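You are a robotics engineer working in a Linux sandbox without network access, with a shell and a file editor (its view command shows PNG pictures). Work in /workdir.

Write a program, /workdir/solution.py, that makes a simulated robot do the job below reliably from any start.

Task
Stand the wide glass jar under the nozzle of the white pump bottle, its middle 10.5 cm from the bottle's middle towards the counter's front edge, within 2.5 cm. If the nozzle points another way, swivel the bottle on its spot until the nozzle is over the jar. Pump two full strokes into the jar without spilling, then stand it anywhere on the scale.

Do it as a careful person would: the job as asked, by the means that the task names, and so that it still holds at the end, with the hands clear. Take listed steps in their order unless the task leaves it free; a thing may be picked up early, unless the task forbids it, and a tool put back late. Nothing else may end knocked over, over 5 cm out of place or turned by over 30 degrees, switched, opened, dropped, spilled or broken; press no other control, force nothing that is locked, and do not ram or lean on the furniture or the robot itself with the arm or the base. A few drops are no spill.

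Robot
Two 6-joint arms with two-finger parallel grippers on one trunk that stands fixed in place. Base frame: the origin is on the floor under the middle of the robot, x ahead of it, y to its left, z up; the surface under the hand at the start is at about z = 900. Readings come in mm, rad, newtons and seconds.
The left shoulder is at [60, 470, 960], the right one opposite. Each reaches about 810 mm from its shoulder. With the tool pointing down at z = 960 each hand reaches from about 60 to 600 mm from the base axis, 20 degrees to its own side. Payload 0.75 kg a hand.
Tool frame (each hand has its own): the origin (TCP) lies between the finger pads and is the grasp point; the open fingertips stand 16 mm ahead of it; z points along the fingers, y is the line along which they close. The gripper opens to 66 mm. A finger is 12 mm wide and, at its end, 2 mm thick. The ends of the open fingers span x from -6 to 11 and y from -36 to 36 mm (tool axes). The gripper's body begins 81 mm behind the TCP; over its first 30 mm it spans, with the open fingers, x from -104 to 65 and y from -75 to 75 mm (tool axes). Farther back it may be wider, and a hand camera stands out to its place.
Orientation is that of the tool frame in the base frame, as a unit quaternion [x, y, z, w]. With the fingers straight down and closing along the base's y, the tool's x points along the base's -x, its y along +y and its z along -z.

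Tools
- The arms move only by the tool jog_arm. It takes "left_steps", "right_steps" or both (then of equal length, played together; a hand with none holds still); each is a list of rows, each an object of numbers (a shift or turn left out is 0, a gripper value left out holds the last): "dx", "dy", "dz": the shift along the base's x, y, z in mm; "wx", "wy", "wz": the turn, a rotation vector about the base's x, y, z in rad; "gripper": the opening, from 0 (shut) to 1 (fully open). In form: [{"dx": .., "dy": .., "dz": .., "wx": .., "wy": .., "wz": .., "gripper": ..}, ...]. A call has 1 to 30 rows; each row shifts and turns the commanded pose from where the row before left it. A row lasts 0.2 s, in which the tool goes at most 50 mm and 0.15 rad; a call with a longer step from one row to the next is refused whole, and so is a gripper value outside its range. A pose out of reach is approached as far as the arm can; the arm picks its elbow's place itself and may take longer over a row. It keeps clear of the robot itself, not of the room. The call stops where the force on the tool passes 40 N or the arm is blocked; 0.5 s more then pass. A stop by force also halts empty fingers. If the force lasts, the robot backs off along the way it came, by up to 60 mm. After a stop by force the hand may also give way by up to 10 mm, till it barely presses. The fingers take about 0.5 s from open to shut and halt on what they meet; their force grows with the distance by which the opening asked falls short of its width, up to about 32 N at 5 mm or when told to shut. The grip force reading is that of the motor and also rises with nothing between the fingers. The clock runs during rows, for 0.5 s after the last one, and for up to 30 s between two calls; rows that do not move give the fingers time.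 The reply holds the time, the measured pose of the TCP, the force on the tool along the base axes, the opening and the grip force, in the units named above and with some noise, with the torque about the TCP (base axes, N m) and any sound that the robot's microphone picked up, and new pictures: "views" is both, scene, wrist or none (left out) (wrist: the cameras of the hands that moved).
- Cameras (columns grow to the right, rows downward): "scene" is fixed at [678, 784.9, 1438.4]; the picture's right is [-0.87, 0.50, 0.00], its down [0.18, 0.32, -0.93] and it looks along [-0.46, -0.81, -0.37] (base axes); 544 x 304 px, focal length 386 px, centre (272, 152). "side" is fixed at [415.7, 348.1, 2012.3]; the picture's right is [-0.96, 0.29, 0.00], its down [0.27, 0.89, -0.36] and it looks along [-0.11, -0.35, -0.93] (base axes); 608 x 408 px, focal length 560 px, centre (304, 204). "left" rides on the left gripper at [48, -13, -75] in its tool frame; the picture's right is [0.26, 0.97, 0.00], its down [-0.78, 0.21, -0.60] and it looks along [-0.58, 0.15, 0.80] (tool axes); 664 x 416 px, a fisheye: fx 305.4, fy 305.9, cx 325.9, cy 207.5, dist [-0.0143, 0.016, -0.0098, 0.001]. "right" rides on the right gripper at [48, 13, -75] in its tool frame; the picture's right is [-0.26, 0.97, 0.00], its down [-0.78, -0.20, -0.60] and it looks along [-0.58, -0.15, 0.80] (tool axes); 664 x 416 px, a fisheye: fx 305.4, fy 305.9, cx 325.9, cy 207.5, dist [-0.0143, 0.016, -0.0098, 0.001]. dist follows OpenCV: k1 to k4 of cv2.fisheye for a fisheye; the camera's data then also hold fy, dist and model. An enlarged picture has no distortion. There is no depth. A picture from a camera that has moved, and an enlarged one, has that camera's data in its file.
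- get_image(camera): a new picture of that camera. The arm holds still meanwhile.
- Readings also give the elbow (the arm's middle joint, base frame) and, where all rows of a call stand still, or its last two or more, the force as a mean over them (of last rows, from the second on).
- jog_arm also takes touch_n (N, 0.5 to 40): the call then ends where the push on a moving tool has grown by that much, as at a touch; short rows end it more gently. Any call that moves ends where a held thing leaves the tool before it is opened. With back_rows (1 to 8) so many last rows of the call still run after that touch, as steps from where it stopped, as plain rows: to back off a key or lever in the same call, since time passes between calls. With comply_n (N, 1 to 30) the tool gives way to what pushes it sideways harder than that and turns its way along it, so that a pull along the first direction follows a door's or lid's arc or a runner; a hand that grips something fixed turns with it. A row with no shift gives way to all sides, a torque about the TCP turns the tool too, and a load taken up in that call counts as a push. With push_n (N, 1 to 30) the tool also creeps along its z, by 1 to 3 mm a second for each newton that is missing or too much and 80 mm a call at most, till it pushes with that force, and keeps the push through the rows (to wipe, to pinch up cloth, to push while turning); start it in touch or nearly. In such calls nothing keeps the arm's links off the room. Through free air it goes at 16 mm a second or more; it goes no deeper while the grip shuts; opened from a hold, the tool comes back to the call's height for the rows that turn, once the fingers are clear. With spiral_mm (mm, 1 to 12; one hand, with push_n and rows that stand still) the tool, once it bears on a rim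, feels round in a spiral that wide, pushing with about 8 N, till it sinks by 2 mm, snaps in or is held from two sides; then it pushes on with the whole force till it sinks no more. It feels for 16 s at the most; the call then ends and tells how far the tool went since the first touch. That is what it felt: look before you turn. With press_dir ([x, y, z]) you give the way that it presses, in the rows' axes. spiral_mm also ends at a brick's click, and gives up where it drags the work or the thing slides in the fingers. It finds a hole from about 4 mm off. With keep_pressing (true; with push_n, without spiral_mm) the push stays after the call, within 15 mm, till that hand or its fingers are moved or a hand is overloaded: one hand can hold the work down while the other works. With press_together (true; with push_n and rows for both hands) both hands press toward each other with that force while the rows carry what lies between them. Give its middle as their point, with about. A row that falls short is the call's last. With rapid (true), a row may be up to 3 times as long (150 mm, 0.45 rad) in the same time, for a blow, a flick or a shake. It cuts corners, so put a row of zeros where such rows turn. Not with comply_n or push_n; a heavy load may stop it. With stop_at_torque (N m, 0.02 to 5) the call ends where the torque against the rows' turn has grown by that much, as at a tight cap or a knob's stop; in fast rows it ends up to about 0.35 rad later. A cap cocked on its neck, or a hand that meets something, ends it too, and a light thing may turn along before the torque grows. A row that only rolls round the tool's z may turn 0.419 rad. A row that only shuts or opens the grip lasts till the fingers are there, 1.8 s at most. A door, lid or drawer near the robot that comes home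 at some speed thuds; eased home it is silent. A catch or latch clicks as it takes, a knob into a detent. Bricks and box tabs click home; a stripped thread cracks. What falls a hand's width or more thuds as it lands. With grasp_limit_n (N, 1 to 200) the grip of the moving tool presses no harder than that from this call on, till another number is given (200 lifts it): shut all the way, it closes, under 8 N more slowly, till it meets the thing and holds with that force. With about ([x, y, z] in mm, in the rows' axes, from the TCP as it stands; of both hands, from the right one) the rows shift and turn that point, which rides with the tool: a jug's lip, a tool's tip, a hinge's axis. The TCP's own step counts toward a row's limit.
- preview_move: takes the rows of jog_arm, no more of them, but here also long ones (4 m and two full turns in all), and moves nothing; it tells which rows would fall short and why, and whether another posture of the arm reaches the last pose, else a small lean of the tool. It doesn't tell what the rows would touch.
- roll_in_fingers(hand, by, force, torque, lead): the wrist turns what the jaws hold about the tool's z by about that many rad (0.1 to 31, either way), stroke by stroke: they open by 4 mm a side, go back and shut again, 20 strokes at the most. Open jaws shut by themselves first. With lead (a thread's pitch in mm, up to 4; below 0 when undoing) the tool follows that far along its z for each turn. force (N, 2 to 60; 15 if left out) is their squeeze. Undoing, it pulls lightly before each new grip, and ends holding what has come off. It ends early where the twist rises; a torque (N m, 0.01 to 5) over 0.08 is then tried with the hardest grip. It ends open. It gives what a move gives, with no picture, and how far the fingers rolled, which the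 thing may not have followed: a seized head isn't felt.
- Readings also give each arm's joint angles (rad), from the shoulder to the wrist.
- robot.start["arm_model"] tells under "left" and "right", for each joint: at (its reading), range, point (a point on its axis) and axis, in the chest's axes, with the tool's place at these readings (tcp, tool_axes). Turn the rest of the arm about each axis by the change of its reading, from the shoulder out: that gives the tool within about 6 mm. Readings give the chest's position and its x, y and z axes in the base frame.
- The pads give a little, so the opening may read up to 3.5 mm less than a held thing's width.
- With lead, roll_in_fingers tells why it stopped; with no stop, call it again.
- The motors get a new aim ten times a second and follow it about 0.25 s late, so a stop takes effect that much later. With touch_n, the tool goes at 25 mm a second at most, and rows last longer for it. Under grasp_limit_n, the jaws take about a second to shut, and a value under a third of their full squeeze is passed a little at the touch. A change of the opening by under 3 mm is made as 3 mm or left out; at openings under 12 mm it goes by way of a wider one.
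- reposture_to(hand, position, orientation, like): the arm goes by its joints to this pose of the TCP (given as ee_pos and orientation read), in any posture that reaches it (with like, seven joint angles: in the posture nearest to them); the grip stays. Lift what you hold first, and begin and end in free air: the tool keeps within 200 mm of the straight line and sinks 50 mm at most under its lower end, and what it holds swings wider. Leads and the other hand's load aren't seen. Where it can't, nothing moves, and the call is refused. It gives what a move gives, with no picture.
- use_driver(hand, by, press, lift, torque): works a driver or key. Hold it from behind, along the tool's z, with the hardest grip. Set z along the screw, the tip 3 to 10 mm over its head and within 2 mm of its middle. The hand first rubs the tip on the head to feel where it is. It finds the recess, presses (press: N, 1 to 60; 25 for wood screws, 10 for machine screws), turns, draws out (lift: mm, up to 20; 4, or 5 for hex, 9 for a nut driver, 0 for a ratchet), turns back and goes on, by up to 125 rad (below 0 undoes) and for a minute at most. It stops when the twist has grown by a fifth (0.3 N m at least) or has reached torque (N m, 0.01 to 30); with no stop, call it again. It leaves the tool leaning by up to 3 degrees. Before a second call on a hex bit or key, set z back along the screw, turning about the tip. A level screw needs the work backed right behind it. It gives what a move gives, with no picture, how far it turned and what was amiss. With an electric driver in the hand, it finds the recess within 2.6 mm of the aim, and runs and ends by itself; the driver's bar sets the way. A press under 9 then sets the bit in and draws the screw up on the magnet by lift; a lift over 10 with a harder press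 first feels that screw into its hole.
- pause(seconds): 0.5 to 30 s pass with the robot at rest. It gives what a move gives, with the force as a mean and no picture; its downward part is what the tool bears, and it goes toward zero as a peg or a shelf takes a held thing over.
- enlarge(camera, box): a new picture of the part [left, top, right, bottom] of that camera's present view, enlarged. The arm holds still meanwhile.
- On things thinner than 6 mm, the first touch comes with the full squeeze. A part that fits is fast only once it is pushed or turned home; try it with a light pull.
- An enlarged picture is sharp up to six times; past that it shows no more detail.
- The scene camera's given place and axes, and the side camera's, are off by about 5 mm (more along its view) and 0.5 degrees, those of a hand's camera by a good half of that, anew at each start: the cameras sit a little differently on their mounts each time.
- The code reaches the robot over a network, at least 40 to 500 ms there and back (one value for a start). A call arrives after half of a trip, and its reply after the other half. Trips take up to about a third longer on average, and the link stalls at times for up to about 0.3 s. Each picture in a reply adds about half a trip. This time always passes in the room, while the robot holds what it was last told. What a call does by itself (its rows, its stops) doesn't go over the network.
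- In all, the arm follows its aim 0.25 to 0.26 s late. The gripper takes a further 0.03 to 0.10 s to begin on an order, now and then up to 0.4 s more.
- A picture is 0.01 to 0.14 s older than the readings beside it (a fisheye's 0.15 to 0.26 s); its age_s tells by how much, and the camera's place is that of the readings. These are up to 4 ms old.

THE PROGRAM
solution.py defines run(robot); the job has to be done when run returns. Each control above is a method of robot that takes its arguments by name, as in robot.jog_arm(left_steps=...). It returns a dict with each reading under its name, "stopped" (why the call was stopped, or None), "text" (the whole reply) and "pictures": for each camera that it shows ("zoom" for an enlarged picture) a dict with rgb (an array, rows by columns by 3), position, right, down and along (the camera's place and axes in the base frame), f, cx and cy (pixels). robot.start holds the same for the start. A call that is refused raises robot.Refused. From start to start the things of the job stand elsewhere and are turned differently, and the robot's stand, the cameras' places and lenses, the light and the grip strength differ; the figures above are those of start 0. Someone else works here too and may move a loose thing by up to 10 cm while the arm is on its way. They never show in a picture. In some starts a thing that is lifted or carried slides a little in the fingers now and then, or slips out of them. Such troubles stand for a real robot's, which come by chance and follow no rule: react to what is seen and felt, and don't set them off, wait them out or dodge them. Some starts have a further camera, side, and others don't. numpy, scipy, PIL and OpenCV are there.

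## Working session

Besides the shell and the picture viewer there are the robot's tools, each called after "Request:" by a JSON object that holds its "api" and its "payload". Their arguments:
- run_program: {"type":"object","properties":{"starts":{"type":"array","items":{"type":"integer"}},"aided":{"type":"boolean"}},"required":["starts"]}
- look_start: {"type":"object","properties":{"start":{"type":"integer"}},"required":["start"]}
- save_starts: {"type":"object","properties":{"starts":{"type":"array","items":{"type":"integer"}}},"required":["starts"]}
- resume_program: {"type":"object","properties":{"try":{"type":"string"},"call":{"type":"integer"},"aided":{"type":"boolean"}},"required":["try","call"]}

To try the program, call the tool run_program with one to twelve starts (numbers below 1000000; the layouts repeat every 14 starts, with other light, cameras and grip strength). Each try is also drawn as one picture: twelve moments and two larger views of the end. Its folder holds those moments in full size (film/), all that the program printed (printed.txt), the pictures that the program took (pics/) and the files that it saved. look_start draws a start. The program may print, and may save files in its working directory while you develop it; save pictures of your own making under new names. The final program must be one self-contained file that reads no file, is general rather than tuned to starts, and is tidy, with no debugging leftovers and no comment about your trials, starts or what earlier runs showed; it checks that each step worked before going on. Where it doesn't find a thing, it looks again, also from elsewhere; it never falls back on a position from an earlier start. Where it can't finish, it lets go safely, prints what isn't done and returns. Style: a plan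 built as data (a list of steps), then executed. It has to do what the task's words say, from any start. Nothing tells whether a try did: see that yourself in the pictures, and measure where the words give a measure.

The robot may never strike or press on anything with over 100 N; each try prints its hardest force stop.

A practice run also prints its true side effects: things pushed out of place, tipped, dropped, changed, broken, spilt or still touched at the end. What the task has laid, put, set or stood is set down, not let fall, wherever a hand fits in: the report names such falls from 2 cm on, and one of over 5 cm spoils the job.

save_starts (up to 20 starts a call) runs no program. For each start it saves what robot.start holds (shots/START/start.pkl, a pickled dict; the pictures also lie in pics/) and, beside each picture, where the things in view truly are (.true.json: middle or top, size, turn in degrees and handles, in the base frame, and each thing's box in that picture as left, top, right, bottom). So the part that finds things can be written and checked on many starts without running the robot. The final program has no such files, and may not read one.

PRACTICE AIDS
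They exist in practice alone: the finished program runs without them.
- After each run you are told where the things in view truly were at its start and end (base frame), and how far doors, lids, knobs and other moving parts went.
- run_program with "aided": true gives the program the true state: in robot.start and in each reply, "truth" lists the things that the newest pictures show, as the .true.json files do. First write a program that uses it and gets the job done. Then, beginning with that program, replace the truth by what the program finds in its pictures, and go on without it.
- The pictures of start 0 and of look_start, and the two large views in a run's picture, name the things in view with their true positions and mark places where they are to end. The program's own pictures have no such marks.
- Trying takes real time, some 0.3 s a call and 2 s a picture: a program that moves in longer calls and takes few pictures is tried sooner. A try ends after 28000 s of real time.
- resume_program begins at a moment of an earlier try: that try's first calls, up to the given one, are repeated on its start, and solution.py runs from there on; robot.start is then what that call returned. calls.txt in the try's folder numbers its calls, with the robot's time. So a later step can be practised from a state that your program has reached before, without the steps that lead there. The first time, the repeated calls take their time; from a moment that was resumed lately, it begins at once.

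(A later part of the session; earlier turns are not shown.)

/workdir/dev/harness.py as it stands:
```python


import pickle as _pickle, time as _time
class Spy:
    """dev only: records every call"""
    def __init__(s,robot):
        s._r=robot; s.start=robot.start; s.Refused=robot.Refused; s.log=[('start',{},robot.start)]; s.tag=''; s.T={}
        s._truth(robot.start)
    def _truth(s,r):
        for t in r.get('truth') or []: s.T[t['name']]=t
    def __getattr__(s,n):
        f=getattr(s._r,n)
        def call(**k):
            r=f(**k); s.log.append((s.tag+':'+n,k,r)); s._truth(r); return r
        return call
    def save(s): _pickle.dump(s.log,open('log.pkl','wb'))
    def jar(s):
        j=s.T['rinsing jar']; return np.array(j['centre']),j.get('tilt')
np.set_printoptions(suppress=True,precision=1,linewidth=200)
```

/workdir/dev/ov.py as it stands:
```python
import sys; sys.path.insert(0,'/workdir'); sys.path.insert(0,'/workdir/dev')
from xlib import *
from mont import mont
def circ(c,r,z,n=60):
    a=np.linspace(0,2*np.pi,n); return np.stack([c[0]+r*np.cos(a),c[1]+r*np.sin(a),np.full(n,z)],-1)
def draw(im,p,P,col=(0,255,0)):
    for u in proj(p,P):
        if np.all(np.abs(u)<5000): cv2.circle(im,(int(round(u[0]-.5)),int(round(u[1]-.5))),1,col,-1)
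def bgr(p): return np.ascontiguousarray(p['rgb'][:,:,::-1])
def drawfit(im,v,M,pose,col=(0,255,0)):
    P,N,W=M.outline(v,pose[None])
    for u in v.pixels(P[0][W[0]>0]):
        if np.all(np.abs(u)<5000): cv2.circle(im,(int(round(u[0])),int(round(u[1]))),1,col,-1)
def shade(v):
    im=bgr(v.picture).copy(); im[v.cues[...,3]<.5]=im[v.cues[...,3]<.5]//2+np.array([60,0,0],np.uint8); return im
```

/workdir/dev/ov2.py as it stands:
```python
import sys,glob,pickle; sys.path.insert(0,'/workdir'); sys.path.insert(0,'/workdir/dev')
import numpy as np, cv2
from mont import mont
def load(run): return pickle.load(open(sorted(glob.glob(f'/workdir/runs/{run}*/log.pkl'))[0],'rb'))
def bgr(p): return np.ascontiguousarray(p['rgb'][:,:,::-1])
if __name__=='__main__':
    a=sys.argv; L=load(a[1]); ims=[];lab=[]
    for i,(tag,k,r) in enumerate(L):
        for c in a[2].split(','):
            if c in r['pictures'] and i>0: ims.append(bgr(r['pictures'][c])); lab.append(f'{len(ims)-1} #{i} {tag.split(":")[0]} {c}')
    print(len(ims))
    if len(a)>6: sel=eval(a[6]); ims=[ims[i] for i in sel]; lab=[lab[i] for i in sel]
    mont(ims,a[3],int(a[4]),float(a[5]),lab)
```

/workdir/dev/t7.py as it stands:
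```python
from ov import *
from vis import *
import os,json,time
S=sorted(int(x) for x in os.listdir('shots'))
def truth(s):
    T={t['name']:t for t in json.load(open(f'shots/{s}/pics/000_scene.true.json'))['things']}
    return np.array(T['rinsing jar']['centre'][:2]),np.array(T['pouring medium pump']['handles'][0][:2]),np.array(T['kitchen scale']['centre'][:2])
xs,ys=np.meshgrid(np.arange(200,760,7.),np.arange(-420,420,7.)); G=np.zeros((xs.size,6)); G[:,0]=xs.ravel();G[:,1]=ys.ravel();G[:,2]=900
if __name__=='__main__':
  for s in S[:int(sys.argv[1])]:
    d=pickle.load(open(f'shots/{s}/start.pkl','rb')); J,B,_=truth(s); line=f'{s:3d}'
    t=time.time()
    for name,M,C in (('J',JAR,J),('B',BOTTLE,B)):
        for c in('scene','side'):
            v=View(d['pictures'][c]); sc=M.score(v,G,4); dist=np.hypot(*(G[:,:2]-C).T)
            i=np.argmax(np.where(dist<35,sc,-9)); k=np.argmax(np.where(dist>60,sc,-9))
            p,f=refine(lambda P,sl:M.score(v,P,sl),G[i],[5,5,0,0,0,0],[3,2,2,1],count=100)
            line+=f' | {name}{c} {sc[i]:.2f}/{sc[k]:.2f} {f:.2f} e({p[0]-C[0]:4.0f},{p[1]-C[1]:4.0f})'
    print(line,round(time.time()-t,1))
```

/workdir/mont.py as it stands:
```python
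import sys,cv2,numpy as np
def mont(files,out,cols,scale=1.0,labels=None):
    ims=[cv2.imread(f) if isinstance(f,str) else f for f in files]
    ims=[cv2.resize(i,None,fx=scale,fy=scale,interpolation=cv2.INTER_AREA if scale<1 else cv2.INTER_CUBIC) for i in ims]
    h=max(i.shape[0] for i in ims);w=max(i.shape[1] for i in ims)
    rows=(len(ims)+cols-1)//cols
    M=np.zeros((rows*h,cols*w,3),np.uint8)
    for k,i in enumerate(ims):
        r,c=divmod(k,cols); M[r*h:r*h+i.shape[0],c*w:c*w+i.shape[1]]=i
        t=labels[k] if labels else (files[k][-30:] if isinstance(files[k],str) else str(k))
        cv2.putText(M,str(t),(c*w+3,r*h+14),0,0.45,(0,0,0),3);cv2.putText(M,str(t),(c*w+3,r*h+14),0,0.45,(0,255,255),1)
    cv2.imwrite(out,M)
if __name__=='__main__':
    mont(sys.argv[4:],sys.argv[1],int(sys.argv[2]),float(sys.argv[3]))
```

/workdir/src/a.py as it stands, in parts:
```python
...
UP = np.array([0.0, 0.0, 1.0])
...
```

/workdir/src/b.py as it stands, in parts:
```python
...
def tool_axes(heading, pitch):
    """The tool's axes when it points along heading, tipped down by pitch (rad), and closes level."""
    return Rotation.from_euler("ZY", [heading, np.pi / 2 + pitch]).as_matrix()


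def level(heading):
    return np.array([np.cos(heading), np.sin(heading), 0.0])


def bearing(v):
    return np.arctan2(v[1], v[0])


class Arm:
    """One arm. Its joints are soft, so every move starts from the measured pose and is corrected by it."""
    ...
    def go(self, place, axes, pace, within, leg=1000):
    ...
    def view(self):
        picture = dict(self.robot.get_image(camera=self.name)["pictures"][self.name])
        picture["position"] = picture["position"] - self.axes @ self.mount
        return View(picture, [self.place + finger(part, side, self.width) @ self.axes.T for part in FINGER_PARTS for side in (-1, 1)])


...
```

View /workdir/v/a.png

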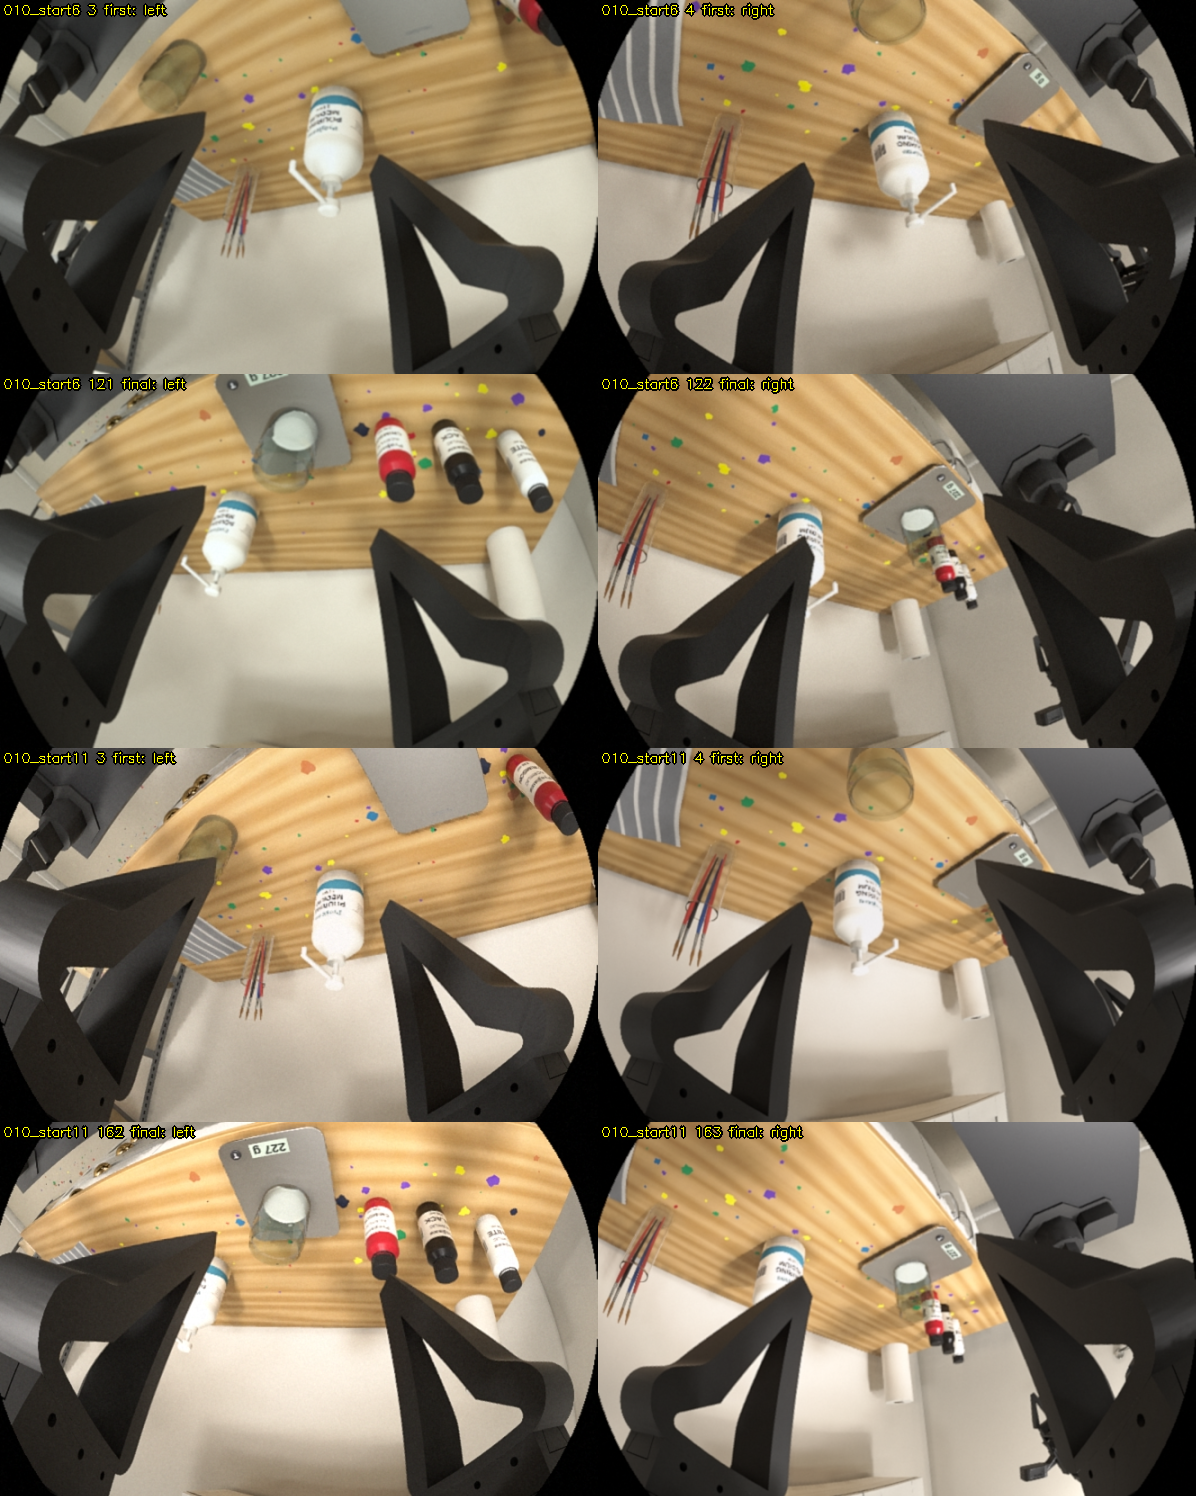

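```bash
cd /workdir; python3 - <<'E'
import sys; sys.path.insert(0,'dev')
from ov2 import *
ims=[];lab=[]
for run in ('010_start6','010_start11'):
    L=load(run)
    for c in('side','scene'):
      for i,(tag,k,r) in enumerate(L):
        if i and c in r['pictures']:
            im=bgr(r['pictures'][c]); im=cv2.copyMakeBorder(im,0,408-im.shape[0],0,608-im.shape[1],0); ims.append(im); lab.append(f'{run} {i} {tag[:6]} {c}')
print(len(ims))
mont(ims,'v/a.png',3,0.85,lab)
E
python3 dev/t7.py 14
```

```text
12
  0 | Jscene 0.60/0.27 0.64 e(   4,   3) | Jside 0.60/0.20 0.68 e( -10,   4) | Bscene 0.45/0.36 0.47 e(   4,   1) | Bside 0.59/0.41 0.61 e(  -9,   2) 1.7
  1 | Jscene 0.67/0.31 0.72 e(  -7,  13) | Jside 0.68/0.24 0.81 e(   3,   2) | Bscene 0.66/0.45 0.75 e(  -7,  20) | Bside 0.73/0.32 0.69 e(   3,   2) 1.6
  2 | Jscene 0.77/0.27 0.76 e(   1,   7) | Jside 0.49/0.19 0.59 e(   4,   3) | Bscene 0.68/0.33 0.73 e(   4,  12) | Bside 0.74/0.26 0.73 e(   6,   4) 1.5
  3 | Jscene 0.39/0.29 0.41 e(  10, -17) | Jside 0.63/0.19 0.66 e(  -5,  -4) | Bscene 0.59/0.38 0.55 e(   5, -15) | Bside 0.70/0.30 0.72 e(  -2,  -3) 1.5
  4 | Jscene 0.71/0.26 0.77 e( -18,  15) | Jside 0.73/0.20 0.69 e(  -5,  -5) | Bscene 0.67/0.39 0.68 e( -14,  26) | Bside 0.65/0.35 0.65 e(  -5,  -4) 1.6
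  5 | Jscene 0.61/0.28 0.63 e(  -3, -16) | Jside 0.55/0.23 0.57 e(  10,  -2) | Bscene 0.58/0.38 0.60 e(   2, -12) | Bside 0.71/0.25 0.70 e(  15,   0) 1.5
  6 | Jscene 0.58/0.36 0.56 e(  12, -13) | Jside 0.55/0.20 0.60 e(  -7, -10) | Bscene 0.68/0.34 0.66 e(  10, -14) | Bside 0.65/0.38 0.63 e(  -5,  -6) 1.7
  7 | Jscene 0.61/0.40 0.62 e(   5,  -1) | Jside 0.66/0.27 0.73 e(   3,  -5) | Bscene 0.68/0.36 0.73 e(   5,  -0) | Bside 0.63/0.36 0.60 e(   2,  -3) 1.5
  8 | Jscene 0.45/0.38 0.49 e(  -2, -34) | Jside 0.65/0.20 0.80 e(  -9,  -1) | Bscene 0.56/0.36 0.62 e(   3, -24) | Bside 0.66/0.30 0.65 e(  -9,   0) 1.5
  9 | Jscene 0.57/0.30 0.60 e(  -9,  20) | Jside 0.54/0.23 0.59 e(   8,  -5) | Bscene 0.54/0.50 0.61 e(  -8,  30) | Bside 0.76/0.27 0.72 e(   9,  -1) 1.5
 10 | Jscene 0.73/0.44 0.72 e(  -8,  11) | Jside 0.70/0.29 0.74 e(   6,   2) | Bscene 0.66/0.47 0.68 e( -10,  20) | Bside 0.61/0.34 0.59 e(   8,   1) 1.5
 11 | Jscene 0.70/0.31 0.73 e( -11,   2) | Jside 0.61/0.21 0.71 e(  -6,   1) | Bscene 0.73/0.36 0.74 e( -10,   6) | Bside 0.58/0.32 0.61 e(  -4,   2) 1.7
 12 | Jscene 0.62/0.29 0.65 e( -13,  22) | Jside 0.55/0.24 0.62 e(   5,  -3) | Bscene 0.64/0.51 0.63 e(  -7,  32) | Bside 0.70/0.30 0.76 e(   6,  -3) 1.9
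 13 | Jscene 0.75/0.34 0.74 e(  -2,   2) | Jside 0.62/0.21 0.71 e(   3,   5) | Bscene 0.77/0.28 0.76 e(  -0,  10) | Bside 0.73/0.29 0.74 e(   3,   6) 1.8
```

View /workdir/v/a.png

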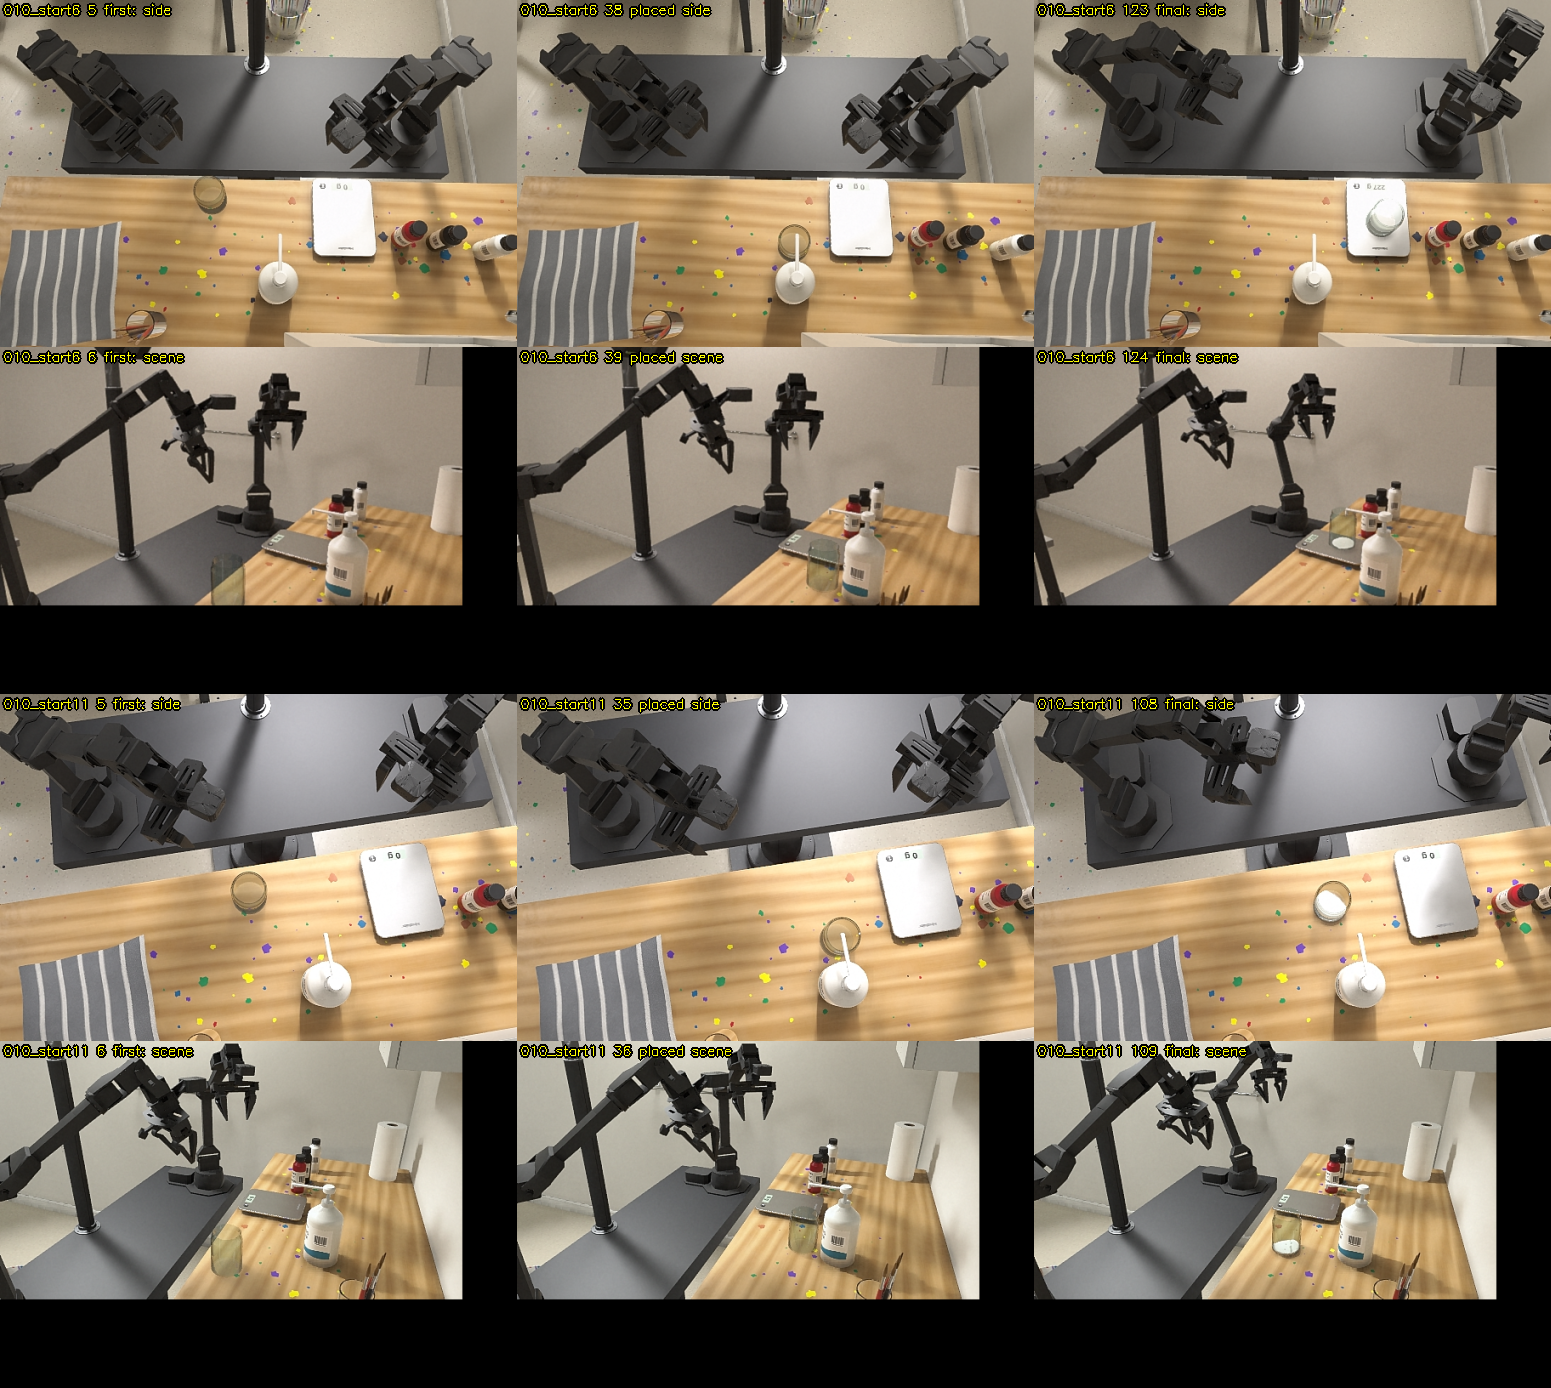

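```bash
cd /workdir; cat > dev/e5.py <<'E'
def run(robot):
    r=Spy(robot)
    try: main(r)
    finally: r.save()
def main(r):
    L=Arm(r,'left',1); R_=Arm(r,'right',-1)
    def lookout(a,t):
        r.tag='look'; hd=bearing(t-a.shoulder); reach=np.clip(np.linalg.norm((t-a.shoulder)[:2])-280,200,370)
        a.go(a.shoulder*[1,1,0]+reach*level(hd)+1260*UP,tool_axes(hd,np.radians(66)),35,40)
    mid=np.array([430.,0,900])
    lookout(L,mid); lookout(R_,mid); r.tag='first'; L.view(); R_.view()
E
cat src/a.py src/b.py dev/harness.py dev/e5.py > solution.py
python3 - <<'E'
import json,numpy as np
for s in range(14):
    T={t['name']:t for t in json.load(open(f'/workdir/shots/{s}/pics/000_side.true.json'))['things']}
    B=T['pouring medium pump']['handles'][0]; S=T['kitchen scale']
    print(s,T['rinsing jar']['centre'][:2],B[:2],S['centre'][:2],S['yaw'],'gap',S['centre'][1]-85-B[1]-42,T['supply counter']['top'])
E
```

```text
0 [291.0, -170.0] [520.0, -13.0] [331.0, 200.0] -90.0 gap 86.0 [490.0, 0.0, 900.0]
1 [310.0, -151.0] [519.0, 25.0] [350.0, 219.0] -90.0 gap 67.0 [490.0, 0.0, 900.0]
2 [331.0, -161.0] [528.0, 24.0] [334.0, 200.0] -90.0 gap 49.0 [490.0, 0.0, 900.0]
3 [326.0, -150.0] [537.0, 13.0] [350.0, 200.0] -90.0 gap 60.0 [490.0, 0.0, 900.0]
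4 [325.0, -120.0] [552.0, 35.0] [365.0, 250.0] -90.0 gap 88.0 [490.0, 50.0, 900.0]
5 [293.0, -170.0] [522.0, 19.0] [333.0, 200.0] -90.0 gap 54.0 [490.0, 0.0, 900.0]
6 [295.0, -118.0] [528.0, 63.0] [339.0, 250.0] -90.0 gap 60.0 [490.0, 50.0, 900.0]
7 [371.0, -112.0] [520.0, 35.0] [350.0, 267.0] -90.0 gap 105.0 [490.0, 50.0, 900.0]
8 [296.0, -162.0] [536.0, 15.0] [350.0, 200.0] -90.0 gap 58.0 [490.0, 0.0, 900.0]
9 [387.0, -163.0] [575.0, 15.0] [400.0, 207.0] -90.0 gap 65.0 [540.0, 0.0, 900.0]
10 [341.0, -110.0] [517.0, 45.0] [350.0, 250.0] -90.0 gap 78.0 [490.0, 50.0, 900.0]
11 [360.0, -103.0] [593.0, 31.0] [400.0, 267.0] -90.0 gap 109.0 [540.0, 50.0, 900.0]
12 [310.0, -170.0] [530.0, 14.0] [350.0, 200.0] -90.0 gap 59.0 [490.0, 0.0, 900.0]
13 [322.0, -170.0] [522.0, 15.0] [362.0, 200.0] -90.0 gap 58.0 [490.0, 0.0, 900.0]
```

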